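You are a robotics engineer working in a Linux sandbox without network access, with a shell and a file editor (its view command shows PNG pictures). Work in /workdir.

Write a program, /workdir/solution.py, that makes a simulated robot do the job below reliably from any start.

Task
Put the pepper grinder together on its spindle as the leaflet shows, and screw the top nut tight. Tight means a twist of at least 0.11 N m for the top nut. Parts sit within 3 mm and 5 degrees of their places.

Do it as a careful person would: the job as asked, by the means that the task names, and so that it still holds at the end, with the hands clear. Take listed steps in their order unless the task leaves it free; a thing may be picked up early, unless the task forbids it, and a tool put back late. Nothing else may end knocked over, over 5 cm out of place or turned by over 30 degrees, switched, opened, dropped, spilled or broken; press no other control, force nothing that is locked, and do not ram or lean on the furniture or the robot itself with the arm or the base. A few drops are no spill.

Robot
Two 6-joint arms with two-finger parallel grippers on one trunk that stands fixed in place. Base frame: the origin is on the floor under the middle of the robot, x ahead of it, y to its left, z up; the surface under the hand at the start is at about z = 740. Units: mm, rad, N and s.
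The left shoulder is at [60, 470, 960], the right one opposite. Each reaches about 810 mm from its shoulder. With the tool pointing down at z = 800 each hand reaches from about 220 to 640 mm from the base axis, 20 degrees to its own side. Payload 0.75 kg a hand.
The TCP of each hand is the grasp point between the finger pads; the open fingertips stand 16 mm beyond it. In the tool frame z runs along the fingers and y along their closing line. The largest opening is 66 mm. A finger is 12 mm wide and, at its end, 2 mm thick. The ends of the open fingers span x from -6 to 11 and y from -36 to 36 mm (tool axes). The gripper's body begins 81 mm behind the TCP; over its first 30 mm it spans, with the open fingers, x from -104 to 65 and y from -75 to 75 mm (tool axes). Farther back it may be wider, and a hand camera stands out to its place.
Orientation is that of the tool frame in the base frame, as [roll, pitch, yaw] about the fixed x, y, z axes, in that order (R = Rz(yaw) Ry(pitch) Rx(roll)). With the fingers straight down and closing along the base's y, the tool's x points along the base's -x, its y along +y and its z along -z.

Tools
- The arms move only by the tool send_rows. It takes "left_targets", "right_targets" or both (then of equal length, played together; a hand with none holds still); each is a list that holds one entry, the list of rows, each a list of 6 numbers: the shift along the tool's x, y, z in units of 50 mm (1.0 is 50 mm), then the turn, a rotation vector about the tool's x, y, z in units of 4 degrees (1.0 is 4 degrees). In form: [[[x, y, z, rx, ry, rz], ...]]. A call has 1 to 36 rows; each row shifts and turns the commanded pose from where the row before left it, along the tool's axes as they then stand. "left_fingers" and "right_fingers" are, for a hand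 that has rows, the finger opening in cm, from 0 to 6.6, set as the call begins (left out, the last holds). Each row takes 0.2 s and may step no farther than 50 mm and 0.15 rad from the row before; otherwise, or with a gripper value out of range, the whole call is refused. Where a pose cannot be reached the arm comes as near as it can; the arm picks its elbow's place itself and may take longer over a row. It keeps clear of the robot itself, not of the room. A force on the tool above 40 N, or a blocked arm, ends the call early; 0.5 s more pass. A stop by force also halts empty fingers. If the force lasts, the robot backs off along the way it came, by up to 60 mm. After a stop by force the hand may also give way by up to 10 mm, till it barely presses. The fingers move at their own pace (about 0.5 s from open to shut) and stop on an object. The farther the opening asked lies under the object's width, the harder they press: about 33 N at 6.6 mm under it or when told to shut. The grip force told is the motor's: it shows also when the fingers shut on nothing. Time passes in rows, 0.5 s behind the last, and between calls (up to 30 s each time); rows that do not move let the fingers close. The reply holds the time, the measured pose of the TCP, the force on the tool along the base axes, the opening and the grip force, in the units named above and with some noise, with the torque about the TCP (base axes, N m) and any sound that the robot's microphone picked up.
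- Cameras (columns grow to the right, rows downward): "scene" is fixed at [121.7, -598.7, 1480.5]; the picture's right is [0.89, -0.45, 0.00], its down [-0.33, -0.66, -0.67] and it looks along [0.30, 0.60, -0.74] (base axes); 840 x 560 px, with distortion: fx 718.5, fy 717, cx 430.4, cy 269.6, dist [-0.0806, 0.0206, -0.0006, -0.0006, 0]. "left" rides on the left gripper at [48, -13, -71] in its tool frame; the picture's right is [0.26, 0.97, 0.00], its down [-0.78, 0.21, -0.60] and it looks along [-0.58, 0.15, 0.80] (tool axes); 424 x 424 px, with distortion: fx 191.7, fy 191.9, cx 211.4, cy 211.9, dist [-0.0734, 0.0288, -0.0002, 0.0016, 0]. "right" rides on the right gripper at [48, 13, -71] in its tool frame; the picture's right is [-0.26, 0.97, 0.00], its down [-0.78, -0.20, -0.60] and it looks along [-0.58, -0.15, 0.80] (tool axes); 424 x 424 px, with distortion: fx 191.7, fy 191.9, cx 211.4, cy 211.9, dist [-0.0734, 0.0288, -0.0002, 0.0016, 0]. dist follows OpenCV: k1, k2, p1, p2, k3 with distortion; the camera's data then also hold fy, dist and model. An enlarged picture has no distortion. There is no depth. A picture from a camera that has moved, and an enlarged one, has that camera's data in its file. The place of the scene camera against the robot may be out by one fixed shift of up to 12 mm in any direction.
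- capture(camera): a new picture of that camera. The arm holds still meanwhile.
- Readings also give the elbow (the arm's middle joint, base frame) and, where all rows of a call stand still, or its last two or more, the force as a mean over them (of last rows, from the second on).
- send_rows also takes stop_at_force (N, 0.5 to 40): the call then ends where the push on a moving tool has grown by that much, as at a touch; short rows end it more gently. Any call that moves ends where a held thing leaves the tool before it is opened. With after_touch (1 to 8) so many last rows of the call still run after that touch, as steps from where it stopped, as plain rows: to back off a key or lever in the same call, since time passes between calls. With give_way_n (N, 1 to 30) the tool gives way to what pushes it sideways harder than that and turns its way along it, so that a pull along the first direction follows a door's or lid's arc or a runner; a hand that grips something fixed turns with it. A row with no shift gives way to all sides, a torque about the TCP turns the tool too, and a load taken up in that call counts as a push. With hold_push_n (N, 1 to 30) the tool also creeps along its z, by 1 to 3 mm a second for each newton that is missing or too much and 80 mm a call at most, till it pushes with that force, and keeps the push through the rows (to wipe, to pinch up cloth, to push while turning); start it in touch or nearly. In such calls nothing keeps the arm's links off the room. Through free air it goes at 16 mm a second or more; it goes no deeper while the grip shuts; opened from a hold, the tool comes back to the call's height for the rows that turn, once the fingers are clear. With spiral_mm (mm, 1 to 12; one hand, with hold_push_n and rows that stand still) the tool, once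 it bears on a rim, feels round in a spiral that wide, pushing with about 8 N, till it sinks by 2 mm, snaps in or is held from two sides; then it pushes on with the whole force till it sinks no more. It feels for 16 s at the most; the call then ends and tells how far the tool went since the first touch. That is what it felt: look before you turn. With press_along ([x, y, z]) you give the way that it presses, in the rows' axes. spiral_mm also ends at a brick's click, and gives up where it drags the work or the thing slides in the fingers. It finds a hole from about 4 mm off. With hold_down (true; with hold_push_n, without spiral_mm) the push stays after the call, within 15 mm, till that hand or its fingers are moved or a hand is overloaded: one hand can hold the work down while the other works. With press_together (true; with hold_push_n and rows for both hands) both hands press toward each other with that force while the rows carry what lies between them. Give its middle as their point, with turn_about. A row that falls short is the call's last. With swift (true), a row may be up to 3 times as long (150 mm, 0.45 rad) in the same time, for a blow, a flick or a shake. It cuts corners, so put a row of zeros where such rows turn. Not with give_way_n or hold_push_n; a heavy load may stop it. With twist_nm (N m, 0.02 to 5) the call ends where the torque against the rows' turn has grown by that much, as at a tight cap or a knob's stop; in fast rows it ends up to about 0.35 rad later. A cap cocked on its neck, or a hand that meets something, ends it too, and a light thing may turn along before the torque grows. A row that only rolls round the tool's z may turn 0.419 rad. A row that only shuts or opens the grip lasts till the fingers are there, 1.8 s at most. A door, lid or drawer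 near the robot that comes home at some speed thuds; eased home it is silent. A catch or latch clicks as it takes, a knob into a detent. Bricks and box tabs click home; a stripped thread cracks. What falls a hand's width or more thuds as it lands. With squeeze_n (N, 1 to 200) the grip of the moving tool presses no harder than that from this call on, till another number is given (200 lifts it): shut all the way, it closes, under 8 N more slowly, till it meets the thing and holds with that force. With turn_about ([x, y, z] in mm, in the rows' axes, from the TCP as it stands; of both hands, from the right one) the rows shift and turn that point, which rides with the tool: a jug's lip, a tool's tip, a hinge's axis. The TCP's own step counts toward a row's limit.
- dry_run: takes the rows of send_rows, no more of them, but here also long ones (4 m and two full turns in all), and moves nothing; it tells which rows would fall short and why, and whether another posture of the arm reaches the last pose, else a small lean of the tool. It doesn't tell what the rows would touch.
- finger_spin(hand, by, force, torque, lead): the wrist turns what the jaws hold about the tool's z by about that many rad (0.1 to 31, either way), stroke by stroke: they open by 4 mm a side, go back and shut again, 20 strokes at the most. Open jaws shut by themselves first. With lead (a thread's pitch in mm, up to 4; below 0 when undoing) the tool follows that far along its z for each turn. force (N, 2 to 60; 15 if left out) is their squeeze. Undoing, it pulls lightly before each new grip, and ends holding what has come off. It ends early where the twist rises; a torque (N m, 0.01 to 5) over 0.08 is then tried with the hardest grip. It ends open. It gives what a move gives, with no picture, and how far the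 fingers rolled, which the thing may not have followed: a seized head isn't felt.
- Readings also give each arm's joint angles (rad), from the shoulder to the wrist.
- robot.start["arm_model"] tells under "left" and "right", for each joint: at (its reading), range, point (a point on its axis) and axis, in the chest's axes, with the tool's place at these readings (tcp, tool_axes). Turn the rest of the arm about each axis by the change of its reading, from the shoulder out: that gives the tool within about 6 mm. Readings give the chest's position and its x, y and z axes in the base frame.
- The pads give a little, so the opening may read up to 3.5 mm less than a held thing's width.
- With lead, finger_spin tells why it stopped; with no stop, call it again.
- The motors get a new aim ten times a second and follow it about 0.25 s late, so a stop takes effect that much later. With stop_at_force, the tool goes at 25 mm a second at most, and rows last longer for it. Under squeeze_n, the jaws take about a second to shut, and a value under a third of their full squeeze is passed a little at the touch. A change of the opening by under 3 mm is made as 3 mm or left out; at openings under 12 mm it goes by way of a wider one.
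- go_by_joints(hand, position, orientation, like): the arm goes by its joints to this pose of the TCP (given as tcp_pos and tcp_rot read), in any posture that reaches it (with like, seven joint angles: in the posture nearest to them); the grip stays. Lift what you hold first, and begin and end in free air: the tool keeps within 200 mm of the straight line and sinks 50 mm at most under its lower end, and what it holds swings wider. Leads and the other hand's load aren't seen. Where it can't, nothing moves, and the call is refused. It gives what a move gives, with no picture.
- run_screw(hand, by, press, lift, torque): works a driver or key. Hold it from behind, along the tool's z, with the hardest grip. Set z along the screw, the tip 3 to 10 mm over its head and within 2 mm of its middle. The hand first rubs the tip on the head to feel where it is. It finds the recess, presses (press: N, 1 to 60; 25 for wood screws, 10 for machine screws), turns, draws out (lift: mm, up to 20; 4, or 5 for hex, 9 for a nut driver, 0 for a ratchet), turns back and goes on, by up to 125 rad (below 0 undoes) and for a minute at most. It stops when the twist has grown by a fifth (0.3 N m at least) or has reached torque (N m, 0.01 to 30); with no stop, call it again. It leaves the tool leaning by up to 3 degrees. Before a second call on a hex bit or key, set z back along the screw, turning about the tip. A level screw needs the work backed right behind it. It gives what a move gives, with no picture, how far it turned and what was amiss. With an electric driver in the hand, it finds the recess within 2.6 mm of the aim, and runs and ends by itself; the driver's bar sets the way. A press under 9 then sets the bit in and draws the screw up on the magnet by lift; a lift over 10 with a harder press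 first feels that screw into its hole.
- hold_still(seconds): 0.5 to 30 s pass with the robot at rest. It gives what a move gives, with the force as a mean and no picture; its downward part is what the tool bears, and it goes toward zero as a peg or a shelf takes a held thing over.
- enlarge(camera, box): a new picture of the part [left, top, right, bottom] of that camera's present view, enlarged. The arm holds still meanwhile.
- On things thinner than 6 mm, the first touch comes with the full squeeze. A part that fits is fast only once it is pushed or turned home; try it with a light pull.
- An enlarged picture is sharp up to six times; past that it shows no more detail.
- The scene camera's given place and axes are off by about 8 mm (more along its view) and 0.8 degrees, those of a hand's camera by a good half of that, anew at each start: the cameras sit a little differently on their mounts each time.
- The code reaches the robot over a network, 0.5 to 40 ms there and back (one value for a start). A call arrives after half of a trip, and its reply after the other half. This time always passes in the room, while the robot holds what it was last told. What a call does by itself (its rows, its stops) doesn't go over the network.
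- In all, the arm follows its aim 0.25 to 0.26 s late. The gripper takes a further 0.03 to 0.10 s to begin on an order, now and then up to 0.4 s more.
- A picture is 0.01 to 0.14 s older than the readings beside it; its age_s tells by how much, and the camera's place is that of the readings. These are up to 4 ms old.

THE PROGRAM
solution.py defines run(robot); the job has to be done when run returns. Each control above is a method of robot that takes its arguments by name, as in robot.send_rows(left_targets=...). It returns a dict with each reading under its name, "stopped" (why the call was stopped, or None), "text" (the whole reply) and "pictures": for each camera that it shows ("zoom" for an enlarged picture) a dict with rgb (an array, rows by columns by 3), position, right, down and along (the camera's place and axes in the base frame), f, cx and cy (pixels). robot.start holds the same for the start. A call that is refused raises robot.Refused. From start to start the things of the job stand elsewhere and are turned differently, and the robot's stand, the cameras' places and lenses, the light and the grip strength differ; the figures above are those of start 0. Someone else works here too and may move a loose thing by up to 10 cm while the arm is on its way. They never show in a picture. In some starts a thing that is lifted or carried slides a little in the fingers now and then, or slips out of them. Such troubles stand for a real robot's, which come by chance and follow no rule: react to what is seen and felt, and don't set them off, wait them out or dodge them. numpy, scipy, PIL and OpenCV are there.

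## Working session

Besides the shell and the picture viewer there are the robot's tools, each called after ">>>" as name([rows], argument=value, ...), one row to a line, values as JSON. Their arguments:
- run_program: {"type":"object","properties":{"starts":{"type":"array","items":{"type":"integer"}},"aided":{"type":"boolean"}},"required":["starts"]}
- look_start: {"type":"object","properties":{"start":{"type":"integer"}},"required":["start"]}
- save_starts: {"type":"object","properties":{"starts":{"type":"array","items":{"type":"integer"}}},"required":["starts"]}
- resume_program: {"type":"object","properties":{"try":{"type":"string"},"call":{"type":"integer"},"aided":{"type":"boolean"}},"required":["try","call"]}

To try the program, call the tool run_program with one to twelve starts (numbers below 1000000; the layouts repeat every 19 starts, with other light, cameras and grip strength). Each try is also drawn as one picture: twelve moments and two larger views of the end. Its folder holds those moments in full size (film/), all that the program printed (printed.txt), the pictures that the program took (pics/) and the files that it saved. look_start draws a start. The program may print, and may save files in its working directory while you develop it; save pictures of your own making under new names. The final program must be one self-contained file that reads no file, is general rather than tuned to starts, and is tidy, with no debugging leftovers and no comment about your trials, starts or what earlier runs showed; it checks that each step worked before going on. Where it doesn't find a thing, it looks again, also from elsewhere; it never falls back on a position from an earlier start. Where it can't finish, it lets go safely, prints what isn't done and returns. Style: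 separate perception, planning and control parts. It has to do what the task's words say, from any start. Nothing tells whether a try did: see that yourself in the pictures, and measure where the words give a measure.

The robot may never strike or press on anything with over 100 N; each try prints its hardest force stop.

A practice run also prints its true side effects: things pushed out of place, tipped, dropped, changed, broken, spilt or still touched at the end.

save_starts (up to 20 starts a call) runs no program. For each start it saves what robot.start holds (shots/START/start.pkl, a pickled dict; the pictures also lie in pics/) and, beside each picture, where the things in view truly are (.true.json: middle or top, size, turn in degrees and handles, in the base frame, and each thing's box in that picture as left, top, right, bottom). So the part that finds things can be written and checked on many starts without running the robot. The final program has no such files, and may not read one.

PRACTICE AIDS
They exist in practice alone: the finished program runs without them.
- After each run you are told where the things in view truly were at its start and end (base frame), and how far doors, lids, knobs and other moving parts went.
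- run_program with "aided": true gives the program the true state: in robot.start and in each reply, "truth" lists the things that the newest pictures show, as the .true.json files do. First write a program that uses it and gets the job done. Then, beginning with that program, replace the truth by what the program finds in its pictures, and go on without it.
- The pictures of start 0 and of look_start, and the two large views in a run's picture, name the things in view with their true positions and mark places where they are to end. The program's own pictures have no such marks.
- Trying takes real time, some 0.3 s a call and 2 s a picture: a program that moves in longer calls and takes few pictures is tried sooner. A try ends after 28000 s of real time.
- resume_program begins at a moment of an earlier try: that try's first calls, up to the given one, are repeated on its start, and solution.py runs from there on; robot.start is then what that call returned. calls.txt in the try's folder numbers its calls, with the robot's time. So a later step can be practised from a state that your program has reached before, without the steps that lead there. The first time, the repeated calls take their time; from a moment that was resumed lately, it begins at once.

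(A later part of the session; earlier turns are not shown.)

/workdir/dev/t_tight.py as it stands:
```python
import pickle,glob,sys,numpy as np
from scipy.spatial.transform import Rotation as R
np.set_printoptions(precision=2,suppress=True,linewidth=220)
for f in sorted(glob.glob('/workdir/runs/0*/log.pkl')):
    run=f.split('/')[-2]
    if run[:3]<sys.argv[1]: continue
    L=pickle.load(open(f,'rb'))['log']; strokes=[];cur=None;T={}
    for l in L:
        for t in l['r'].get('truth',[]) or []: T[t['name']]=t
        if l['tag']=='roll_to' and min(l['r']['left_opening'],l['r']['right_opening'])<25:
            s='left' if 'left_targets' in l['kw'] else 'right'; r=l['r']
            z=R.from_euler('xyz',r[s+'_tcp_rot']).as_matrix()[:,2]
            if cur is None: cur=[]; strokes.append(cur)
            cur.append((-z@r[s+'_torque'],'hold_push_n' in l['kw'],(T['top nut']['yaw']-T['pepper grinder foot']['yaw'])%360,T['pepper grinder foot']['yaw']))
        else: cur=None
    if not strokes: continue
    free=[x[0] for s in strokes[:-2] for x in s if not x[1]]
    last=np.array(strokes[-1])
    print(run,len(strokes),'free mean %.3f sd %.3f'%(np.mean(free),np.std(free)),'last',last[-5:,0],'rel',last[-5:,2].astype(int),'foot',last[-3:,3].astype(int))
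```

>>> run_program(starts=[105,107,108,109,110,111,112,113], aided=true)

```text
start 105: the program ran to its end; ended at 729 s after 689 calls; force stops 0; side effects: none; picture: runs/052_start105/film.png
truly, at the start (base frame, mm): pepper grinder foot middle [380.0, 135.0, 823.0], turned 50.0 degrees; cone burr middle [409.0, 30.0, 749.0], turned -81.0 degrees; ring burr middle [331.0, -215.0, 748.0], turned 85.0 degrees; spindle bush middle [478.0, 43.0, 752.0], turned 119.0 degrees; pepper grinder barrel middle [449.0, 274.0, 787.0], turned 95.0 degrees; spindle guide middle [428.0, -216.0, 747.0], turned 142.0 degrees; pepper grinder head middle [476.0, -102.0, 756.0], turned -128.0 degrees; brass collar middle [394.0, -125.0, 744.0], turned -149.0 degrees; top nut middle [329.0, -76.0, 750.0], turned 103.0 degrees
truly, at the end (base frame, mm): pepper grinder foot middle [382.0, -37.0, 823.0], turned -64.0 degrees; pepper grinder barrel middle [383.0, -37.0, 801.0], turned 103.0 degrees; spindle guide middle [382.0, -37.0, 849.0], turned -136.0 degrees; pepper grinder head middle [383.0, -38.0, 873.0], turned -174.0 degrees; brass collar middle [383.0, -38.0, 893.0], turned 158.0 degrees; top nut middle [382.0, -37.0, 907.0], turned 172.0 degrees
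The grinder is together and its top nut is tight.

start 107: the program ran to its end; ended at 886 s after 796 calls; force stops 0; side effects: none; picture: runs/052_start107/film.png
truly, at the start (base frame, mm): pepper grinder foot middle [310.0, 104.0, 823.0], turned 166.0 degrees; cone burr middle [264.0, -336.0, 749.0], turned 45.0 degrees; ring burr middle [306.0, 24.0, 748.0], turned -128.0 degrees; spindle bush middle [286.0, -44.0, 752.0], turned -12.0 degrees; pepper grinder barrel middle [292.0, 226.0, 787.0], turned -23.0 degrees; spindle guide middle [417.0, -290.0, 747.0], turned -62.0 degrees; pepper grinder head middle [403.0, -19.0, 756.0], turned -15.0 degrees; brass collar middle [384.0, -174.0, 744.0], turned -34.0 degrees; top nut middle [307.0, -163.0, 750.0], turned 102.0 degrees; leaflet middle [574.0, -165.0, 873.0], turned -90.0 degrees; leaflet middle [566.0, 260.0, 873.0], turned 90.0 degrees
truly, at the end (base frame, mm): pepper grinder foot middle [314.0, 103.0, 823.0], turned 162.0 degrees; pepper grinder barrel middle [315.0, 103.0, 801.0], turned -63.0 degrees; spindle guide middle [315.0, 103.0, 849.0], turned 34.0 degrees; pepper grinder head middle [315.0, 103.0, 873.0], turned 16.0 degrees; brass collar middle [315.0, 103.0, 893.0], turned 45.0 degrees; top nut middle [314.0, 103.0, 907.0], turned 3.0 degrees; leaflet middle [566.0, 260.0, 873.0], turned 90.0 degrees; wooden gnome middle [560.0, 576.0, 766.0], turned 90.0 degrees; wooden snowman middle [560.0, 638.0, 763.0], turned 90.0 degrees
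Setback: the spindle bush is not where it was
Setback: the fingers did not get hold of the top nut
The grinder is together and its top nut is tight.

start 108: the program ran to its end; ended at 824 s after 802 calls; force stops 0; side effects: none; picture: runs/052_start108/film.png
truly, at the start (base frame, mm): pepper grinder foot middle [346.0, -307.0, 823.0], turned -32.0 degrees; cone burr middle [486.0, -128.0, 749.0], turned -48.0 degrees; ring burr middle [496.0, -284.0, 748.0], turned -79.0 degrees; spindle bush middle [364.0, 77.0, 752.0], turned 85.0 degrees; pepper grinder barrel middle [347.0, -139.0, 787.0], turned 155.0 degrees; spindle guide middle [504.0, -54.0, 747.0], turned 4.0 degrees; pepper grinder head middle [471.0, 124.0, 756.0], turned 179.0 degrees; brass collar middle [534.0, -229.0, 744.0], turned 173.0 degrees; top nut middle [469.0, -217.0, 750.0], turned -51.0 degrees; leaflet middle [674.0, -165.0, 873.0], turned -90.0 degrees
truly, at the end (base frame, mm): pepper grinder foot middle [367.0, -48.0, 823.0], turned 161.0 degrees; pepper grinder barrel middle [367.0, -48.0, 801.0], turned 124.0 degrees; spindle guide middle [367.0, -48.0, 849.0], turned 23.0 degrees; pepper grinder head middle [367.0, -48.0, 873.0], turned 123.0 degrees; brass collar middle [367.0, -48.0, 893.0], turned -139.0 degrees; top nut middle [367.0, -48.0, 907.0], turned 131.0 degrees
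The grinder is together and its top nut is tight.

start 109: the program ran to its end; ended at 801 s after 733 calls; force stops 0; side effects: none; picture: runs/052_start109/film.png
truly, at the start (base frame, mm): pepper grinder foot middle [463.0, 100.0, 823.0], turned 67.0 degrees; cone burr middle [470.0, 367.0, 749.0], turned 43.0 degrees; ring burr middle [290.0, -25.0, 748.0], turned -84.0 degrees; spindle bush middle [278.0, 182.0, 752.0], turned -63.0 degrees; pepper grinder barrel middle [429.0, 291.0, 787.0], turned 97.0 degrees; spindle guide middle [423.0, -53.0, 747.0], turned 159.0 degrees; pepper grinder head middle [337.0, 120.0, 756.0], turned -110.0 degrees; brass collar middle [321.0, -179.0, 744.0], turned -96.0 degrees; top nut middle [271.0, 80.0, 750.0], turned -159.0 degrees; leaflet middle [624.0, -15.0, 873.0], turned -90.0 degrees; leaflet middle [616.0, 410.0, 873.0], turned 90.0 degrees
truly, at the end (base frame, mm): pepper grinder foot middle [361.0, 32.0, 823.0], turned -100.0 degrees; pepper grinder barrel middle [360.0, 31.0, 801.0], turned 116.0 degrees; spindle guide middle [361.0, 32.0, 849.0], turned 136.0 degrees; pepper grinder head middle [361.0, 32.0, 873.0], turned -61.0 degrees; brass collar middle [361.0, 32.0, 893.0], turned -17.0 degrees; top nut middle [361.0, 32.0, 907.0], turned 155.0 degrees; leaflet middle [616.0, 410.0, 873.0], turned 90.0 degrees
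Setback: the fingers did not get hold of the top nut
The grinder is together and its top nut is tight.

start 110: the program ran to its end; ended at 718 s after 677 calls; force stops 0; side effects: none; picture: runs/052_start110/film.png
truly, at the start (base frame, mm): pepper grinder foot middle [370.0, -146.0, 823.0], turned -6.0 degrees; cone burr middle [327.0, 167.0, 749.0], turned -135.0 degrees; ring burr middle [511.0, -186.0, 748.0], turned 136.0 degrees; spindle bush middle [457.0, 250.0, 752.0], turned -142.0 degrees; pepper grinder barrel middle [431.0, 32.0, 787.0], turned -170.0 degrees; spindle guide middle [360.0, -32.0, 747.0], turned 179.0 degrees; pepper grinder head middle [336.0, 46.0, 756.0], turned -54.0 degrees; brass collar middle [299.0, -32.0, 744.0], turned -138.0 degrees; top nut middle [506.0, 49.0, 750.0], turned -28.0 degrees
truly, at the end (base frame, mm): pepper grinder foot middle [399.0, -120.0, 823.0], turned -8.0 degrees; pepper grinder barrel middle [399.0, -120.0, 801.0], turned -171.0 degrees; spindle guide middle [399.0, -120.0, 849.0], turned -93.0 degrees; pepper grinder head middle [399.0, -120.0, 873.0], turned -63.0 degrees; brass collar middle [399.0, -120.0, 893.0], turned -66.0 degrees; top nut middle [399.0, -120.0, 907.0], turned -25.0 degrees
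The grinder is together and its top nut is tight.

start 111: the program ran to its end; ended at 750 s after 712 calls; force stops 0; side effects: none; picture: runs/052_start111/film.png
truly, at the start (base frame, mm): pepper grinder foot middle [303.0, 270.0, 823.0], turned 146.0 degrees; cone burr middle [380.0, -62.0, 749.0], turned -6.0 degrees; ring burr middle [477.0, 55.0, 748.0], turned 173.0 degrees; spindle bush middle [409.0, 73.0, 752.0], turned 159.0 degrees; pepper grinder barrel middle [396.0, 182.0, 787.0], turned -135.0 degrees; spindle guide middle [359.0, -179.0, 747.0], turned -2.0 degrees; pepper grinder head middle [288.0, -16.0, 756.0], turned -135.0 degrees; brass collar middle [416.0, -105.0, 744.0], turned -147.0 degrees; top nut middle [287.0, -92.0, 750.0], turned -60.0 degrees; leaflet middle [616.0, 360.0, 873.0], turned 90.0 degrees; leaflet middle [624.0, -65.0, 873.0], turned -90.0 degrees
truly, at the end (base frame, mm): pepper grinder foot middle [347.0, 45.0, 823.0], turned 111.0 degrees; pepper grinder barrel middle [347.0, 44.0, 801.0], turned -115.0 degrees; spindle guide middle [347.0, 44.0, 849.0], turned -29.0 degrees; pepper grinder head middle [347.0, 44.0, 873.0], turned -76.0 degrees; brass collar middle [347.0, 44.0, 893.0], turned -167.0 degrees; top nut middle [347.0, 45.0, 907.0], turned -139.0 degrees; leaflet middle [616.0, 360.0, 873.0], turned 90.0 degrees
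The grinder is together and its top nut is tight.

start 112: the program ran to its end; ended at 747 s after 674 calls; force stops 0; side effects: none; picture: runs/052_start112/film.png
truly, at the start (base frame, mm): pepper grinder foot middle [290.0, 213.0, 823.0], turned 167.0 degrees; cone burr middle [304.0, 131.0, 749.0], turned -37.0 degrees; ring burr middle [398.0, -45.0, 748.0], turned -9.0 degrees; spindle bush middle [361.0, 338.0, 752.0], turned -144.0 degrees; pepper grinder barrel middle [416.0, 276.0, 787.0], turned 61.0 degrees; spindle guide middle [467.0, 50.0, 747.0], turned -142.0 degrees; pepper grinder head middle [281.0, 387.0, 756.0], turned -29.0 degrees; brass collar middle [409.0, 177.0, 744.0], turned -88.0 degrees; top nut middle [393.0, -147.0, 750.0], turned -167.0 degrees; leaflet middle [624.0, 35.0, 873.0], turned -90.0 degrees; leaflet middle [616.0, 460.0, 873.0], turned 90.0 degrees
truly, at the end (base frame, mm): pepper grinder foot middle [323.0, -6.0, 823.0], turned 154.0 degrees; pepper grinder barrel middle [323.0, -7.0, 801.0], turned -17.0 degrees; spindle guide middle [322.0, -6.0, 849.0], turned 168.0 degrees; pepper grinder head middle [323.0, -6.0, 873.0], turned 47.0 degrees; brass collar middle [323.0, -6.0, 893.0], turned -174.0 degrees; top nut middle [323.0, -6.0, 907.0], turned -178.0 degrees; leaflet middle [616.0, 460.0, 873.0], turned 90.0 degrees
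Setback: the cone burr is not where it was
The grinder is together and its top nut is tight.

start 113: the program ran to its end; ended at 770 s after 708 calls; force stops 0; side effects: none; picture: runs/052_start113/film.png
truly, at the start (base frame, mm): pepper grinder foot middle [300.0, 93.0, 823.0], turned -21.0 degrees; cone burr middle [328.0, 310.0, 749.0], turned -52.0 degrees; ring burr middle [302.0, 12.0, 748.0], turned 130.0 degrees; spindle bush middle [431.0, -73.0, 752.0], turned 82.0 degrees; pepper grinder barrel middle [381.0, 111.0, 787.0], turned -89.0 degrees; spindle guide middle [445.0, -143.0, 747.0], turned 28.0 degrees; pepper grinder head middle [415.0, 33.0, 756.0], turned 21.0 degrees; brass collar middle [300.0, -153.0, 744.0], turned 48.0 degrees; top nut middle [269.0, -220.0, 750.0], turned -138.0 degrees; leaflet middle [624.0, -65.0, 873.0], turned -90.0 degrees; leaflet middle [616.0, 360.0, 873.0], turned 90.0 degrees
truly, at the end (base frame, mm): pepper grinder foot middle [365.0, -31.0, 823.0], turned -24.0 degrees; pepper grinder barrel middle [365.0, -30.0, 801.0], turned -76.0 degrees; spindle guide middle [365.0, -31.0, 849.0], turned 20.0 degrees; pepper grinder head middle [365.0, -32.0, 873.0], turned 61.0 degrees; brass collar middle [365.0, -32.0, 893.0], turned 117.0 degrees; top nut middle [365.0, -31.0, 907.0], turned -176.0 degrees; leaflet middle [616.0, 360.0, 873.0], turned 90.0 degrees
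Setback: the spindle guide hangs over its seat
The grinder is together and its top nut is tight.
```

```bash
cd /workdir && for r in 052_start107 052_start109 051_start106; do n=$(grep -n -m1 "did not get hold" runs/$r/out.txt | cut -d: -f1); echo == $r; sed -n "$((n-14)),$((n+1))p" runs/$r/out.txt | cut -c1-200; done; python3 dev/t_tight.py 052 | tail -10
```

```text
== 052_start107
737   GAP -0.1 rel 93.0
738       l take rows 3 [311.02  99.4  929.09] miss [1.11 0.38 2.41] [0.1 0.2 0.1] F [ 1. -1.  4.] op 40.8
739       l settle rows 5 [310.21  99.88 918.82] miss [0.3  0.86 0.13] [-0.3 -0.1  0.2] F [ 2. -1.  5.] op 40.8
740       l settle rows 5 [310.69  99.37 918.5 ] miss [ 0.79  0.34 -0.18] [ 0.2  0.1 -0. ] F [ 1. -1.  5.] op 40.8
741       l settle rows 5 [309.58  99.2  916.01] miss [-0.32  0.17 -2.68] [ 0.2  0.1 -0. ] F [ 1. -1.  3.] op 40.8
742       l settle rows 5 [309.07  97.79 918.3 ] miss [-0.83 -1.23 -0.38] [ 0.2  0.1 -0. ] F [ 2. -3.  4.] op 40.8
743       l settle rows 5 [308.48  98.82 916.01] miss [-1.43 -0.21 -2.67] [ 0.2  0.1 -0. ] F [ 3. -6.  4.] op 40.8
744       l settle rows 5 [308.98  98.3  917.5 ] miss [-0.93 -0.73 -1.18] [ 0.2  0.1 -0. ] F [ 3. -6.  3.] op 40.8
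745       l settle rows 5 [311.4   99.37 916.61] miss [ 1.49  0.35 -2.07] [-0.1 -0.1 -0. ] F [ 5. -7.  2.] op 40.8
746       l settle rows 5 [310.51 101.29 915.41] miss [ 0.61  2.26 -3.27] [ 0.2  0.2 -0.1] F [  6. -10.   1.] op 40.8
747       l take rows 3 [308.78 101.18 954.43] miss [ -1.13   2.15 -11.26] [ 1.1  0.7 -0.1] F [ 1. -1. -6.] op 40.8
748       r withdraw rows 2 [311.27  97.67 816.06] miss [ 1.47  1.5  -1.12] [ 0.2  0.3 -0.2] F [-2. -2.  3.] op 66.0
749       r withdraw rows 5 [327.53  37.65 818.04] miss [  1.24   2.37 -14.79] [-0.7  1.1 -0.3] F [  8.   9. -10.] op 66.0
750       r withdraw rows 34 [ 281.78 -447.74 1046.33] miss [ 1.78  2.26 -3.67] [0.  0.6 0.1] F [9. 1. 4.] op 66.0
750 PRINT Setback: the fingers did not get hold of the top nut
750 SNAP None
== 052_start109
620   GAP 0.6 rel 96.0
621       l take rows 3 [360.61  28.08 926.59] miss [ 0.04 -0.06 -1.72] [0.1 0.4 0. ] F [ 11. -16.   2.] op 40.5
622       l settle rows 5 [361.2   28.48 921.73] miss [0.63 0.34 1.42] [ 0.1  0.  -0. ] F [ 11. -16.   2.] op 40.5
623       l settle rows 5 [359.7   30.42 916.64] miss [-0.87  2.28 -3.67] [-0.1  0.   0.1] F [ 14. -19.   0.] op 40.5
624       l settle rows 5 [360.99  28.28 923.56] miss [0.42 0.13 3.26] [-0.5 -0.3  0.1] F [  9. -11.   0.] op 40.5
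625       l settle rows 5 [361.18  27.76 924.78] miss [ 0.62 -0.38  4.47] [-0.7 -0.4  0.1] F [ 3. -4.  1.] op 40.5
626       l settle rows 5 [361.29  27.65 926.87] miss [ 0.73 -0.49  6.57] [-0.5 -0.4  0.2] F [ 4. -5.  5.] op 40.5
627       l settle rows 5 [360.77  26.25 926.76] miss [ 0.21 -1.89  6.45] [-0.4 -0.3 -0. ] F [ 2. -2.  5.] op 40.5
628       l settle rows 5 [359.07  27.59 918.65] miss [-1.5  -0.55 -1.66] [ 0.  -0.1  0.1] F [ 4. -5.  5.] op 40.5
629       l settle rows 5 [358.28  28.71 917.94] miss [-2.28  0.57 -2.37] [ 0.2  0.1 -0. ] F [ 6. -8.  3.] op 40.5
630       l take rows 3 [358.91  28.46 959.2 ] miss [-1.66  0.32 -8.11] [0.7 0.4 0.1] F [-6.  8. -6.] op 40.5
631       r withdraw rows 2 [360.36  23.65 814.7 ] miss [-2.62  2.09 -0.42] [0.1 0.1 0.3] F [-0. -0.  0.] op 66.0
632       r withdraw rows 5 [375.03 -39.24 822.52] miss [ 1.12  1.07 -9.25] [-0.4  0.8 -0.2] F [  8.   7. -10.] op 66.0
633       r withdraw rows 35 [ 285.34 -449.22 1046.3 ] miss [ 5.34  0.78 -3.7 ] [ 1.3 -0.1  0.5] F [9. 2. 4.] op 66.0
633 PRINT Setback: the fingers did not get hold of the top nut
633 SNAP None
== 051_start106
144       l settle rows 5 [398.36  32.07 880.89] miss [ 1.84 -1.8  12.73] [-1.2 -1.  -0.1] F [ 1. -2.  2.] op 5.2
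145       l settle rows 5 [395.53  33.5  868.91] miss [-0.99 -0.37  0.75] [-0.1  0.3 -0.1] F [-1.  1.  1.] op 5.2
146       l set_down rows 3 [395.58  32.66 864.9 ] miss [-0.94 -1.21  1.74] [-0.2  0.2 -0. ] F [ 2. -2.  4.] op 5.2
147       l let_go rows 2 [395.78  32.68 864.78] miss [-0.74 -1.19  1.62] [-0.2  0.1  0.1] F [ 2. -1.  3.] op 26.2
148       l let_go rows 4 [393.07  34.84 897.32] miss [ -3.44   0.97 -15.84] [ 1.1  1.1 -0.3] F [ 1.  1. -7.] op 26.2
150     locate look_at base 0.79 [393.7   33.96 748.76] d [-0.31  0.31 -0.74] tilt 0.2
150 SNAP cone
151       l go rows 19 [351.49 110.74 811.01] miss [ 1.62 -1.56  4.46] [-0.4 -0.6  0.1] F [ 0. -2.  4.] op 42.2
153     locate look_at cone 0.82 [355.36 112.3  749.29] d [-0.03 -0.01  0.29] tilt 0.1
154       l take rows 4 [349.25 114.22 767.41] miss [-0.6   1.96 -1.44] [0.6 0.2 0.2] F [-3.  3.  4.] op 42.2
155       l settle rows 5 [349.38 112.04 761.7 ] miss [-0.48 -0.23  0.85] [-0.1  0.2 -0.3] F [-2.  2.  4.] op 42.2
156       l take rows 2 [349.37 112.05 761.3 ] miss [-0.49 -0.23  0.44] [-0.1  0.2 -0.3] F [-2.  4.  4.] op 0.0
157       l take rows 2 [349.47 112.12 761.11] miss [-0.38 -0.15  0.26] [-0.   0.3 -0.3] F [-3.  4.  4.] op 42.6
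158       l take rows 3 [349.32 114.04 797.75] miss [-0.53  1.86 -9.1 ] [ 0.4  0.5 -0.6] F [ 5. -9. -7.] op 42.6
158 PRINT Setback: the fingers did not get hold of the cone burr
158 SNAP cone
052_start105 9 free mean 0.029 sd 0.018 last [0.07 0.09 0.24 0.27] rel [285 265 248 236] foot [-64 -64 -64]
052_start107 8 free mean 0.027 sd 0.019 last [0.06 0.05 0.1  0.24 0.28] rel [265 248 231 215 201] foot [162 162 162]
052_start108 9 free mean 0.038 sd 0.029 last [0.03 0.06 0.11 0.2  0.29] rel [ 37  20   2 346 330] foot [161 161 161]
052_start109 9 free mean 0.025 sd 0.022 last [-0.01  0.09  0.08  0.15  0.27] rel [320 303 286 270 255] foot [-100 -100 -100]
052_start110 8 free mean 0.014 sd 0.024 last [0.05 0.08 0.1  0.2  0.28] rel [ 48  31  15 359 343] foot [-8 -8 -8]
052_start111 8 free mean 0.024 sd 0.019 last [0.04 0.04 0.15 0.21 0.29] rel [176 158 141 125 110] foot [111 111 111]
052_start112 8 free mean 0.029 sd 0.022 last [0.07 0.15 0.11 0.25 0.22] rel [63 47 47 37 28] foot [154 154 154]
052_start113 8 free mean 0.036 sd 0.024 last [0.03 0.07 0.12 0.2  0.31] rel [272 255 238 223 208] foot [-24 -24 -24]
```

>>> run_program(starts=[114,115,116,117,118,119,120,121], aided=true)

```text
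start 114: the program ran to its end; ended at 804 s after 773 calls; force stops 0; side effects: none; picture: runs/053_start114/film.png
truly, at the start (base frame, mm): pepper grinder foot middle [365.0, -232.0, 823.0], turned 71.0 degrees; cone burr middle [375.0, 82.0, 749.0], turned -31.0 degrees; ring burr middle [383.0, 151.0, 748.0], turned 47.0 degrees; spindle bush middle [439.0, 180.0, 752.0], turned -103.0 degrees; pepper grinder barrel middle [354.0, -19.0, 787.0], turned 121.0 degrees; spindle guide middle [459.0, -281.0, 747.0], turned -118.0 degrees; pepper grinder head middle [455.0, -135.0, 756.0], turned -163.0 degrees; brass collar middle [534.0, 24.0, 744.0], turned -46.0 degrees; top nut middle [462.0, -18.0, 750.0], turned 127.0 degrees; leaflet middle [674.0, -165.0, 873.0], turned -90.0 degrees; leaflet middle [666.0, 260.0, 873.0], turned 90.0 degrees; fountain tower middle [840.0, -185.0, 824.0], turned 90.0 degrees
truly, at the end (base frame, mm): pepper grinder foot middle [387.0, -93.0, 823.0], turned 76.0 degrees; pepper grinder barrel middle [387.0, -93.0, 801.0], turned -162.0 degrees; spindle guide middle [387.0, -93.0, 849.0], turned -149.0 degrees; pepper grinder head middle [387.0, -94.0, 873.0], turned 166.0 degrees; brass collar middle [387.0, -94.0, 893.0], turned -69.0 degrees; top nut middle [387.0, -93.0, 907.0], turned 68.0 degrees
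The grinder is together and its top nut is tight.

start 115: the program ran to its end; ended at 703 s after 675 calls; force stops 0; side effects: none; picture: runs/053_start115/film.png
truly, at the start (base frame, mm): pepper grinder foot middle [432.0, -123.0, 823.0], turned 78.0 degrees; cone burr middle [454.0, 38.0, 749.0], turned -13.0 degrees; ring burr middle [349.0, 104.0, 748.0], turned 73.0 degrees; spindle bush middle [338.0, 22.0, 752.0], turned 64.0 degrees; pepper grinder barrel middle [424.0, 141.0, 787.0], turned 17.0 degrees; spindle guide middle [276.0, -190.0, 747.0], turned -118.0 degrees; pepper grinder head middle [367.0, 280.0, 756.0], turned -107.0 degrees; brass collar middle [475.0, -243.0, 744.0], turned 159.0 degrees; top nut middle [382.0, -19.0, 750.0], turned 21.0 degrees; leaflet middle [624.0, -65.0, 873.0], turned -90.0 degrees
truly, at the end (base frame, mm): pepper grinder foot middle [350.0, -95.0, 823.0], turned 46.0 degrees; pepper grinder barrel middle [350.0, -94.0, 801.0], turned 35.0 degrees; spindle guide middle [350.0, -95.0, 849.0], turned 169.0 degrees; pepper grinder head middle [350.0, -95.0, 873.0], turned -74.0 degrees; brass collar middle [350.0, -95.0, 893.0], turned -146.0 degrees; top nut middle [350.0, -95.0, 907.0], turned -19.0 degrees; leaflet middle [616.0, 360.0, 873.0], turned 90.0 degrees
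Setback: the spindle bush is not where it was
The grinder is together and its top nut is tight.

start 116: the program ran to its end; ended at 741 s after 711 calls; force stops 0; side effects: none; picture: runs/053_start116/film.png
truly, at the start (base frame, mm): pepper grinder foot middle [340.0, 161.0, 823.0], turned -146.0 degrees; cone burr middle [486.0, 37.0, 749.0], turned -58.0 degrees; ring burr middle [481.0, -183.0, 748.0], turned 147.0 degrees; spindle bush middle [462.0, 176.0, 752.0], turned -172.0 degrees; pepper grinder barrel middle [448.0, 417.0, 787.0], turned 173.0 degrees; spindle guide middle [392.0, -183.0, 747.0], turned -132.0 degrees; pepper grinder head middle [497.0, 320.0, 756.0], turned 5.0 degrees; brass collar middle [535.0, -28.0, 744.0], turned -61.0 degrees; top nut middle [532.0, 136.0, 750.0], turned 123.0 degrees; leaflet middle [674.0, -15.0, 873.0], turned -90.0 degrees; leaflet middle [666.0, 410.0, 873.0], turned 90.0 degrees
truly, at the end (base frame, mm): pepper grinder foot middle [381.0, 46.0, 823.0], turned -16.0 degrees; pepper grinder barrel middle [382.0, 46.0, 801.0], turned 171.0 degrees; spindle guide middle [382.0, 46.0, 849.0], turned -174.0 degrees; pepper grinder head middle [381.0, 46.0, 873.0], turned 17.0 degrees; brass collar middle [381.0, 46.0, 893.0], turned -34.0 degrees; top nut middle [381.0, 46.0, 907.0], turned 34.0 degrees
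Setback: the barrel has slid down in the fingers
The grinder is together and its top nut is tight.

start 117: the program ran to its end; ended at 699 s after 695 calls; force stops 0; side effects: none; picture: runs/053_start117/film.png
truly, at the start (base frame, mm): pepper grinder foot middle [451.0, -107.0, 823.0], turned 143.0 degrees; cone burr middle [337.0, -277.0, 749.0], turned -127.0 degrees; ring burr middle [452.0, 137.0, 748.0], turned -158.0 degrees; spindle bush middle [345.0, -21.0, 752.0], turned -116.0 degrees; pepper grinder barrel middle [332.0, 124.0, 787.0], turned -81.0 degrees; spindle guide middle [342.0, -117.0, 747.0], turned 50.0 degrees; pepper grinder head middle [408.0, 24.0, 756.0], turned 157.0 degrees; brass collar middle [479.0, -4.0, 744.0], turned 5.0 degrees; top nut middle [428.0, -315.0, 750.0], turned -94.0 degrees; leaflet middle [674.0, -115.0, 873.0], turned -90.0 degrees
truly, at the end (base frame, mm): pepper grinder foot middle [428.0, -75.0, 823.0], turned 123.0 degrees; pepper grinder barrel middle [428.0, -74.0, 801.0], turned -122.0 degrees; spindle guide middle [428.0, -75.0, 849.0], turned 99.0 degrees; pepper grinder head middle [429.0, -75.0, 873.0], turned -173.0 degrees; brass collar middle [429.0, -75.0, 893.0], turned 8.0 degrees; top nut middle [428.0, -75.0, 907.0], turned -113.0 degrees
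The grinder is together and its top nut is tight.

start 118: the program ran to its end; ended at 736 s after 713 calls; force stops 0; side effects: none; picture: runs/053_start118/film.png
truly, at the start (base frame, mm): pepper grinder foot middle [413.0, -79.0, 823.0], turned -168.0 degrees; cone burr middle [349.0, 215.0, 749.0], turned -23.0 degrees; ring burr middle [523.0, 2.0, 748.0], turned 78.0 degrees; spindle bush middle [309.0, -21.0, 752.0], turned 127.0 degrees; pepper grinder barrel middle [373.0, 120.0, 787.0], turned 156.0 degrees; spindle guide middle [421.0, -225.0, 747.0], turned 1.0 degrees; pepper grinder head middle [484.0, 193.0, 756.0], turned 66.0 degrees; brass collar middle [388.0, -3.0, 744.0], turned 85.0 degrees; top nut middle [423.0, 41.0, 750.0], turned -64.0 degrees; leaflet middle [666.0, 310.0, 873.0], turned 90.0 degrees; leaflet middle [674.0, -115.0, 873.0], turned -90.0 degrees
truly, at the end (base frame, mm): pepper grinder foot middle [410.0, -76.0, 823.0], turned 176.0 degrees; pepper grinder barrel middle [409.0, -75.0, 801.0], turned 110.0 degrees; spindle guide middle [409.0, -76.0, 849.0], turned 76.0 degrees; pepper grinder head middle [410.0, -76.0, 873.0], turned 81.0 degrees; brass collar middle [410.0, -76.0, 893.0], turned 28.0 degrees; top nut middle [410.0, -76.0, 907.0], turned -142.0 degrees
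Setback: the spindle bush is not where it was
Setback: the top nut sits askew in the fingers
The grinder is together and its top nut is tight.

start 119: the program ran to its end; ended at 896 s after 821 calls; force stops 0; side effects: none; picture: runs/053_start119/film.png
truly, at the start (base frame, mm): pepper grinder foot middle [476.0, -84.0, 823.0], turned 37.0 degrees; cone burr middle [307.0, 53.0, 749.0], turned 55.0 degrees; ring burr middle [390.0, -54.0, 748.0], turned -144.0 degrees; spindle bush middle [445.0, 101.0, 752.0], turned -66.0 degrees; pepper grinder barrel middle [399.0, 20.0, 787.0], turned -18.0 degrees; spindle guide middle [502.0, -241.0, 747.0], turned 34.0 degrees; pepper grinder head middle [364.0, 158.0, 756.0], turned 125.0 degrees; brass collar middle [381.0, -119.0, 744.0], turned 158.0 degrees; top nut middle [391.0, -325.0, 750.0], turned -14.0 degrees; leaflet middle [674.0, -115.0, 873.0], turned -90.0 degrees
truly, at the end (base frame, mm): pepper grinder foot middle [325.0, -22.0, 823.0], turned 45.0 degrees; pepper grinder barrel middle [325.0, -22.0, 801.0], turned 80.0 degrees; spindle guide middle [325.0, -21.0, 849.0], turned 100.0 degrees; pepper grinder head middle [325.0, -21.0, 873.0], turned 50.0 degrees; brass collar middle [325.0, -21.0, 893.0], turned 106.0 degrees; top nut middle [325.0, -22.0, 907.0], turned -87.0 degrees
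Setback: the left hand was stopped on its way
Setback: the barrel slipped out of the fingers
Setback: the right hand was stopped on its way
Setback: the top nut slipped out of the fingers
The grinder is together and its top nut is tight.

start 120: the program ran to its end; ended at 823 s after 757 calls; force stops 0; side effects: none; picture: runs/053_start120/film.png
truly, at the start (base frame, mm): pepper grinder foot middle [410.0, -124.0, 823.0], turned 58.0 degrees; cone burr middle [481.0, 39.0, 749.0], turned 88.0 degrees; ring burr middle [426.0, -204.0, 748.0], turned 172.0 degrees; spindle bush middle [392.0, 4.0, 752.0], turned 57.0 degrees; pepper grinder barrel middle [428.0, 124.0, 787.0], turned 63.0 degrees; spindle guide middle [313.0, -176.0, 747.0], turned -150.0 degrees; pepper grinder head middle [384.0, 265.0, 756.0], turned -160.0 degrees; brass collar middle [481.0, -111.0, 744.0], turned 150.0 degrees; top nut middle [487.0, -34.0, 750.0], turned 3.0 degrees; leaflet middle [674.0, -65.0, 873.0], turned -90.0 degrees
truly, at the end (base frame, mm): pepper grinder foot middle [407.0, -111.0, 823.0], turned -80.0 degrees; pepper grinder barrel middle [407.0, -110.0, 801.0], turned 90.0 degrees; spindle guide middle [407.0, -111.0, 849.0], turned -88.0 degrees; pepper grinder head middle [408.0, -111.0, 873.0], turned 95.0 degrees; brass collar middle [408.0, -111.0, 893.0], turned 45.0 degrees; top nut middle [407.0, -111.0, 907.0], turned -135.0 degrees
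Setback: the right hand was stopped on its way
Setback: the foot slipped out of the fingers
Setback: the right hand was stopped on its way
Setback: the cone burr slipped out of the fingers
The grinder is together and its top nut is tight.

start 121: the program ran to its end; ended at 691 s after 663 calls; force stops 0; side effects: none; picture: runs/053_start121/film.png
truly, at the start (base frame, mm): pepper grinder foot middle [414.0, -36.0, 823.0], turned 120.0 degrees; cone burr middle [489.0, 190.0, 749.0], turned 134.0 degrees; ring burr middle [316.0, 152.0, 748.0], turned 153.0 degrees; spindle bush middle [342.0, -88.0, 752.0], turned -90.0 degrees; pepper grinder barrel middle [390.0, 106.0, 787.0], turned 91.0 degrees; spindle guide middle [380.0, -157.0, 747.0], turned -102.0 degrees; pepper grinder head middle [409.0, 329.0, 756.0], turned -63.0 degrees; brass collar middle [294.0, 227.0, 744.0], turned -113.0 degrees; top nut middle [412.0, 174.0, 750.0], turned 163.0 degrees; leaflet middle [616.0, 410.0, 873.0], turned 90.0 degrees; leaflet middle [624.0, -15.0, 873.0], turned -90.0 degrees
truly, at the end (base frame, mm): pepper grinder foot middle [340.0, 16.0, 823.0], turned 125.0 degrees; pepper grinder barrel middle [340.0, 17.0, 801.0], turned 75.0 degrees; spindle guide middle [340.0, 16.0, 849.0], turned -34.0 degrees; pepper grinder head middle [340.0, 16.0, 873.0], turned -53.0 degrees; brass collar middle [340.0, 16.0, 893.0], turned 162.0 degrees; top nut middle [340.0, 16.0, 907.0], turned 113.0 degrees; leaflet middle [616.0, 410.0, 873.0], turned 90.0 degrees
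The grinder is together and its top nut is tight.
```

>>> run_program(starts=[122,123,124,125,126,127,128,129], aided=true)

```text
start 122: the program ran to its end; ended at 908 s after 839 calls; force stops 0; side effects: none; picture: runs/054_start122/film.png
truly, at the start (base frame, mm): pepper grinder foot middle [479.0, -49.0, 823.0], turned -157.0 degrees; cone burr middle [585.0, 183.0, 749.0], turned -98.0 degrees; ring burr middle [395.0, -37.0, 748.0], turned -1.0 degrees; spindle bush middle [360.0, 209.0, 752.0], turned 137.0 degrees; pepper grinder barrel middle [490.0, 92.0, 787.0], turned -8.0 degrees; spindle guide middle [581.0, 28.0, 747.0], turned -109.0 degrees; pepper grinder head middle [490.0, 226.0, 756.0], turned 40.0 degrees; brass collar middle [486.0, -237.0, 744.0], turned 26.0 degrees; top nut middle [454.0, -126.0, 750.0], turned -88.0 degrees
truly, at the end (base frame, mm): pepper grinder foot middle [413.0, 80.0, 823.0], turned -132.0 degrees; pepper grinder barrel middle [413.0, 80.0, 801.0], turned 54.0 degrees; spindle guide middle [413.0, 80.0, 849.0], turned 170.0 degrees; pepper grinder head middle [413.0, 79.0, 873.0], turned 71.0 degrees; brass collar middle [413.0, 79.0, 893.0], turned 123.0 degrees; top nut middle [413.0, 80.0, 907.0], turned 26.0 degrees
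Setback: the top nut sits askew in the fingers
The grinder is together and its top nut is tight.

start 123: the program ran to its end; ended at 826 s after 770 calls; force stops 0; side effects: none; picture: runs/054_start123/film.png
truly, at the start (base frame, mm): pepper grinder foot middle [511.0, -172.0, 823.0], turned -173.0 degrees; cone burr middle [530.0, -29.0, 749.0], turned 23.0 degrees; ring burr middle [405.0, 94.0, 748.0], turned 121.0 degrees; spindle bush middle [417.0, 28.0, 752.0], turned -90.0 degrees; pepper grinder barrel middle [490.0, 49.0, 787.0], turned -141.0 degrees; spindle guide middle [390.0, -242.0, 747.0], turned 31.0 degrees; pepper grinder head middle [549.0, 176.0, 756.0], turned -153.0 degrees; brass collar middle [490.0, -255.0, 744.0], turned -111.0 degrees; top nut middle [450.0, -75.0, 750.0], turned 41.0 degrees
truly, at the end (base frame, mm): pepper grinder foot middle [394.0, -33.0, 823.0], turned -169.0 degrees; pepper grinder barrel middle [394.0, -32.0, 801.0], turned 131.0 degrees; spindle guide middle [394.0, -33.0, 849.0], turned 110.0 degrees; pepper grinder head middle [394.0, -33.0, 873.0], turned 156.0 degrees; brass collar middle [394.0, -33.0, 893.0], turned -44.0 degrees; top nut middle [394.0, -33.0, 907.0], turned 169.0 degrees
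Setback: the barrel is not where it was
The grinder is together and its top nut is tight.

start 124: the program ran to its end; ended at 737 s after 701 calls; force stops 0; side effects: none; picture: runs/054_start124/film.png
truly, at the start (base frame, mm): pepper grinder foot middle [380.0, 135.0, 823.0], turned 50.0 degrees; cone burr middle [409.0, 30.0, 749.0], turned -81.0 degrees; ring burr middle [331.0, -215.0, 748.0], turned 85.0 degrees; spindle bush middle [478.0, 43.0, 752.0], turned 119.0 degrees; pepper grinder barrel middle [449.0, 274.0, 787.0], turned 95.0 degrees; spindle guide middle [428.0, -217.0, 747.0], turned 142.0 degrees; pepper grinder head middle [476.0, -102.0, 756.0], turned -128.0 degrees; brass collar middle [394.0, -126.0, 744.0], turned -149.0 degrees; top nut middle [329.0, -76.0, 750.0], turned 103.0 degrees
truly, at the end (base frame, mm): pepper grinder foot middle [382.0, -34.0, 823.0], turned -7.0 degrees; pepper grinder barrel middle [382.0, -34.0, 801.0], turned 99.0 degrees; spindle guide middle [382.0, -34.0, 849.0], turned -152.0 degrees; pepper grinder head middle [382.0, -34.0, 873.0], turned -176.0 degrees; brass collar middle [382.0, -34.0, 893.0], turned -156.0 degrees; top nut middle [382.0, -34.0, 907.0], turned -119.0 degrees
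Setback: the fingers did not get hold of the brass collar
Setback: the right hand was stopped on its way
Setback: the top nut slipped out of the fingers
The grinder is together and its top nut is tight.

start 125: the program ran to its end; ended at 723 s after 691 calls; force stops 0; side effects: none; picture: runs/054_start125/film.png
truly, at the start (base frame, mm): pepper grinder foot middle [429.0, 18.0, 823.0], turned 94.0 degrees; cone burr middle [354.0, 116.0, 749.0], turned -3.0 degrees; ring burr middle [331.0, -205.0, 748.0], turned -64.0 degrees; spindle bush middle [438.0, 168.0, 752.0], turned 38.0 degrees; pepper grinder barrel middle [416.0, 239.0, 787.0], turned 176.0 degrees; spindle guide middle [453.0, -69.0, 747.0], turned -119.0 degrees; pepper grinder head middle [524.0, 306.0, 756.0], turned 79.0 degrees; brass collar middle [489.0, 154.0, 744.0], turned -25.0 degrees; top nut middle [461.0, 93.0, 750.0], turned -100.0 degrees; leaflet middle [674.0, -15.0, 873.0], turned -90.0 degrees; leaflet middle [666.0, 410.0, 873.0], turned 90.0 degrees
truly, at the end (base frame, mm): pepper grinder foot middle [392.0, 42.0, 823.0], turned 88.0 degrees; pepper grinder barrel middle [393.0, 41.0, 801.0], turned -164.0 degrees; spindle guide middle [392.0, 42.0, 849.0], turned -128.0 degrees; pepper grinder head middle [392.0, 41.0, 873.0], turned -12.0 degrees; brass collar middle [392.0, 41.0, 893.0], turned -4.0 degrees; top nut middle [392.0, 42.0, 907.0], turned 129.0 degrees
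The grinder is together and its top nut is tight.

start 126: the program ran to its end; ended at 770 s after 688 calls; force stops 0; side effects: none; picture: runs/054_start126/film.png
truly, at the start (base frame, mm): pepper grinder foot middle [310.0, 104.0, 823.0], turned 166.0 degrees; cone burr middle [264.0, -336.0, 749.0], turned 45.0 degrees; ring burr middle [306.0, 24.0, 748.0], turned -128.0 degrees; spindle bush middle [286.0, -44.0, 752.0], turned -12.0 degrees; pepper grinder barrel middle [292.0, 226.0, 787.0], turned -23.0 degrees; spindle guide middle [417.0, -290.0, 747.0], turned -62.0 degrees; pepper grinder head middle [403.0, -19.0, 756.0], turned -15.0 degrees; brass collar middle [384.0, -174.0, 744.0], turned -33.0 degrees; top nut middle [307.0, -163.0, 750.0], turned 102.0 degrees; leaflet middle [574.0, -165.0, 873.0], turned -90.0 degrees; leaflet middle [566.0, 260.0, 873.0], turned 90.0 degrees
truly, at the end (base frame, mm): pepper grinder foot middle [312.0, 107.0, 823.0], turned 163.0 degrees; pepper grinder barrel middle [312.0, 107.0, 801.0], turned -61.0 degrees; spindle guide middle [312.0, 106.0, 849.0], turned 37.0 degrees; pepper grinder head middle [312.0, 106.0, 873.0], turned 26.0 degrees; brass collar middle [312.0, 106.0, 893.0], turned -11.0 degrees; top nut middle [312.0, 107.0, 907.0], turned -99.0 degrees; leaflet middle [566.0, 260.0, 873.0], turned 90.0 degrees
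Setback: the fingers did not get hold of the brass collar
The grinder is together and its top nut is tight.

start 127: the program ran to its end; ended at 700 s after 676 calls; force stops 0; side effects: none; picture: runs/054_start127/film.png
truly, at the start (base frame, mm): pepper grinder foot middle [346.0, -307.0, 823.0], turned -32.0 degrees; cone burr middle [486.0, -128.0, 749.0], turned -48.0 degrees; ring burr middle [496.0, -284.0, 748.0], turned -79.0 degrees; spindle bush middle [364.0, 77.0, 752.0], turned 85.0 degrees; pepper grinder barrel middle [347.0, -139.0, 787.0], turned 155.0 degrees; spindle guide middle [504.0, -54.0, 747.0], turned 4.0 degrees; pepper grinder head middle [471.0, 124.0, 756.0], turned 179.0 degrees; brass collar middle [534.0, -229.0, 744.0], turned 173.0 degrees; top nut middle [469.0, -217.0, 750.0], turned -51.0 degrees; leaflet middle [674.0, -165.0, 873.0], turned -90.0 degrees
truly, at the end (base frame, mm): pepper grinder foot middle [377.0, -42.0, 823.0], turned -9.0 degrees; pepper grinder barrel middle [377.0, -42.0, 801.0], turned 124.0 degrees; spindle guide middle [377.0, -42.0, 849.0], turned 28.0 degrees; pepper grinder head middle [377.0, -42.0, 873.0], turned 119.0 degrees; brass collar middle [377.0, -42.0, 893.0], turned -132.0 degrees; top nut middle [377.0, -42.0, 907.0], turned -64.0 degrees
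The grinder is together and its top nut is tight.

start 128: the program ran to its end; ended at 798 s after 711 calls; force stops 0; side effects: none; picture: runs/054_start128/film.png
truly, at the start (base frame, mm): pepper grinder foot middle [463.0, 100.0, 823.0], turned 67.0 degrees; cone burr middle [470.0, 367.0, 749.0], turned 43.0 degrees; ring burr middle [290.0, -25.0, 748.0], turned -84.0 degrees; spindle bush middle [278.0, 182.0, 752.0], turned -63.0 degrees; pepper grinder barrel middle [429.0, 291.0, 787.0], turned 97.0 degrees; spindle guide middle [423.0, -53.0, 747.0], turned 159.0 degrees; pepper grinder head middle [337.0, 120.0, 756.0], turned -110.0 degrees; brass collar middle [321.0, -179.0, 744.0], turned -96.0 degrees; top nut middle [271.0, 80.0, 750.0], turned -159.0 degrees; leaflet middle [616.0, 410.0, 873.0], turned 90.0 degrees; leaflet middle [624.0, -15.0, 873.0], turned -90.0 degrees; large tier middle [805.0, 385.0, 755.0], turned 90.0 degrees
truly, at the end (base frame, mm): pepper grinder foot middle [360.0, 29.0, 823.0], turned -16.0 degrees; pepper grinder barrel middle [360.0, 29.0, 801.0], turned 101.0 degrees; spindle guide middle [360.0, 29.0, 849.0], turned 134.0 degrees; pepper grinder head middle [360.0, 29.0, 873.0], turned -72.0 degrees; brass collar middle [360.0, 29.0, 893.0], turned -37.0 degrees; top nut middle [360.0, 29.0, 907.0], turned -127.0 degrees; leaflet middle [616.0, 410.0, 873.0], turned 90.0 degrees
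Setback: the spindle guide hangs over its seat
The grinder is together and its top nut is tight.

start 129: the program ran to its end; ended at 788 s after 715 calls; force stops 0; side effects: none; picture: runs/054_start129/film.png
truly, at the start (base frame, mm): pepper grinder foot middle [370.0, -146.0, 823.0], turned -6.0 degrees; cone burr middle [327.0, 167.0, 749.0], turned -135.0 degrees; ring burr middle [511.0, -186.0, 748.0], turned 136.0 degrees; spindle bush middle [457.0, 250.0, 752.0], turned -142.0 degrees; pepper grinder barrel middle [431.0, 32.0, 787.0], turned -170.0 degrees; spindle guide middle [360.0, -32.0, 747.0], turned 179.0 degrees; pepper grinder head middle [336.0, 46.0, 756.0], turned -54.0 degrees; brass collar middle [299.0, -32.0, 744.0], turned -138.0 degrees; top nut middle [506.0, 49.0, 750.0], turned -28.0 degrees; leaflet middle [674.0, -15.0, 873.0], turned -90.0 degrees
truly, at the end (base frame, mm): pepper grinder foot middle [394.0, -119.0, 823.0], turned -14.0 degrees; pepper grinder barrel middle [394.0, -119.0, 801.0], turned 178.0 degrees; spindle guide middle [394.0, -119.0, 849.0], turned -106.0 degrees; pepper grinder head middle [394.0, -120.0, 873.0], turned -83.0 degrees; brass collar middle [394.0, -120.0, 893.0], turned -74.0 degrees; top nut middle [394.0, -119.0, 907.0], turned -61.0 degrees
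Setback: the foot is not where it was
The grinder is together and its top nut is tight.
```

```bash
cd /workdir && for r in 054_start124 054_start126; do n=$(grep -n -m1 "did not get hold" runs/$r/out.txt | cut -d: -f1); echo == $r; sed -n "$((n-8)),$((n+1))p" runs/$r/out.txt | cut -c1-200; grep -A0 "FOUND collar" runs/$r/out.txt; done; for r in 054_start128 052_start113; do grep -B6 -A12 "hangs over" runs/$r/out.txt | grep -E "SEAT|PICKED|LOWER|PRINT|SETDOWN" | cut -c1-200; done
```

```text
== 054_start124
436 SNAP collar
437       r go rows 16 [ 396.47 -125.46  804.86] miss [-2.11  2.89  4.48] [ 0.4 -0.2  0.1] F [0. 0. 4.] op 40.2
439     locate look_at collar 0.76 [ 397.05 -122.63  743.73] d [-0.48 -0.21 -0.27] tilt 0.1
440       r take rows 4 [ 393.68 -129.28  765.88] miss [-4.43 -0.75 -2.23] [-0.3  0.7  0.4] F [-8. -4.  5.] op 40.2
441       r settle rows 5 [ 398.98 -128.77  759.87] miss [ 0.88 -0.24 -0.24] [-0.   0.2 -0.2] F [-7. -4.  5.] op 40.2
442       r take rows 2 [ 399.78 -128.96  759.69] miss [ 1.68 -0.43 -0.42] [ 0.  -0.1 -0.3] F [-5. -3.  5.] op 0.0
443       r take rows 2 [ 399.89 -129.15  759.51] miss [ 1.79 -0.62 -0.6 ] [-0.1 -0.2 -0.2] F [-3. -2.  1.] op 40.2
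444       r take rows 3 [ 399.94 -129.2   790.31] miss [ 1.82 -0.67 -9.8 ] [-0.2  0.2 -0.6] F [ 7.  6. -8.] op 40.2
444 PRINT Setback: the fingers did not get hold of the brass collar
444 SNAP collar
448 FOUND collar [  0.     0.     1.   463.54 -99.42 740.  ] ([461.0, -103.0, 744.0], 0)
== 054_start126
377       r go rows 12 [ 372.54 -177.76  802.64] miss [-0.87 -0.73  1.89] [ 0.5  0.1 -0.1] F [-6. -8.  2.] op 40.0
379     locate look_at collar 0.63 [ 378.37 -177.17  741.98] d [ 1.74  1.03 -2.02] tilt 0.3
380       r take rows 4 [ 373.15 -176.51  766.25] miss [-2.09 -0.48 -0.5 ] [ 0.   0.2 -0.1] F [-6. -8.  5.] op 40.0
381       r settle rows 5 [ 374.89 -174.76  758.35] miss [-0.36  1.27 -0.4 ] [-0.1  0.1  0.6] F [-6. -5.  5.] op 40.0
382       r settle rows 5 [ 375.88 -176.54  759.36] miss [ 0.63 -0.51  0.61] [-0.3 -0.2 -0.5] F [-5. -6.  5.] op 40.0
383       r take rows 2 [ 377.28 -175.07  759.43] miss [2.03 0.97 0.67] [ 0.1 -0.7 -0.5] F [1. 2. 3.] op 0.0
384       r take rows 2 [ 376.47 -175.81  759.24] miss [1.23 0.22 0.49] [-0.1 -0.4 -0.6] F [-5. -8.  3.] op 40.0
385       r take rows 3 [ 374.96 -179.34  787.81] miss [ -0.29  -3.31 -10.94] [-1.1  0.2 -0.4] F [ 0.  1. -8.] op 40.0
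385 PRINT Setback: the fingers did not get hold of the brass collar
385 SNAP collar
389 FOUND collar [  0.     0.     1.   357.53 -95.41 740.  ] ([364.0, -91.0, 744.0], 0)
389 SEAT guide 0.82 [-0.59 -0.63  5.95] ([364.0, 27.0, 855.0], 5) ([364.0, 27.0, 823.0], 0)
389 PRINT Setback: the spindle guide hangs over its seat
367   LOWER guide False 50.0
371 SEAT guide 0.80 [0.43 0.12 6.05] ([365.0, -32.0, 855.0], 5) ([365.0, -32.0, 823.0], 0)
371 PRINT Setback: the spindle guide hangs over its seat
```

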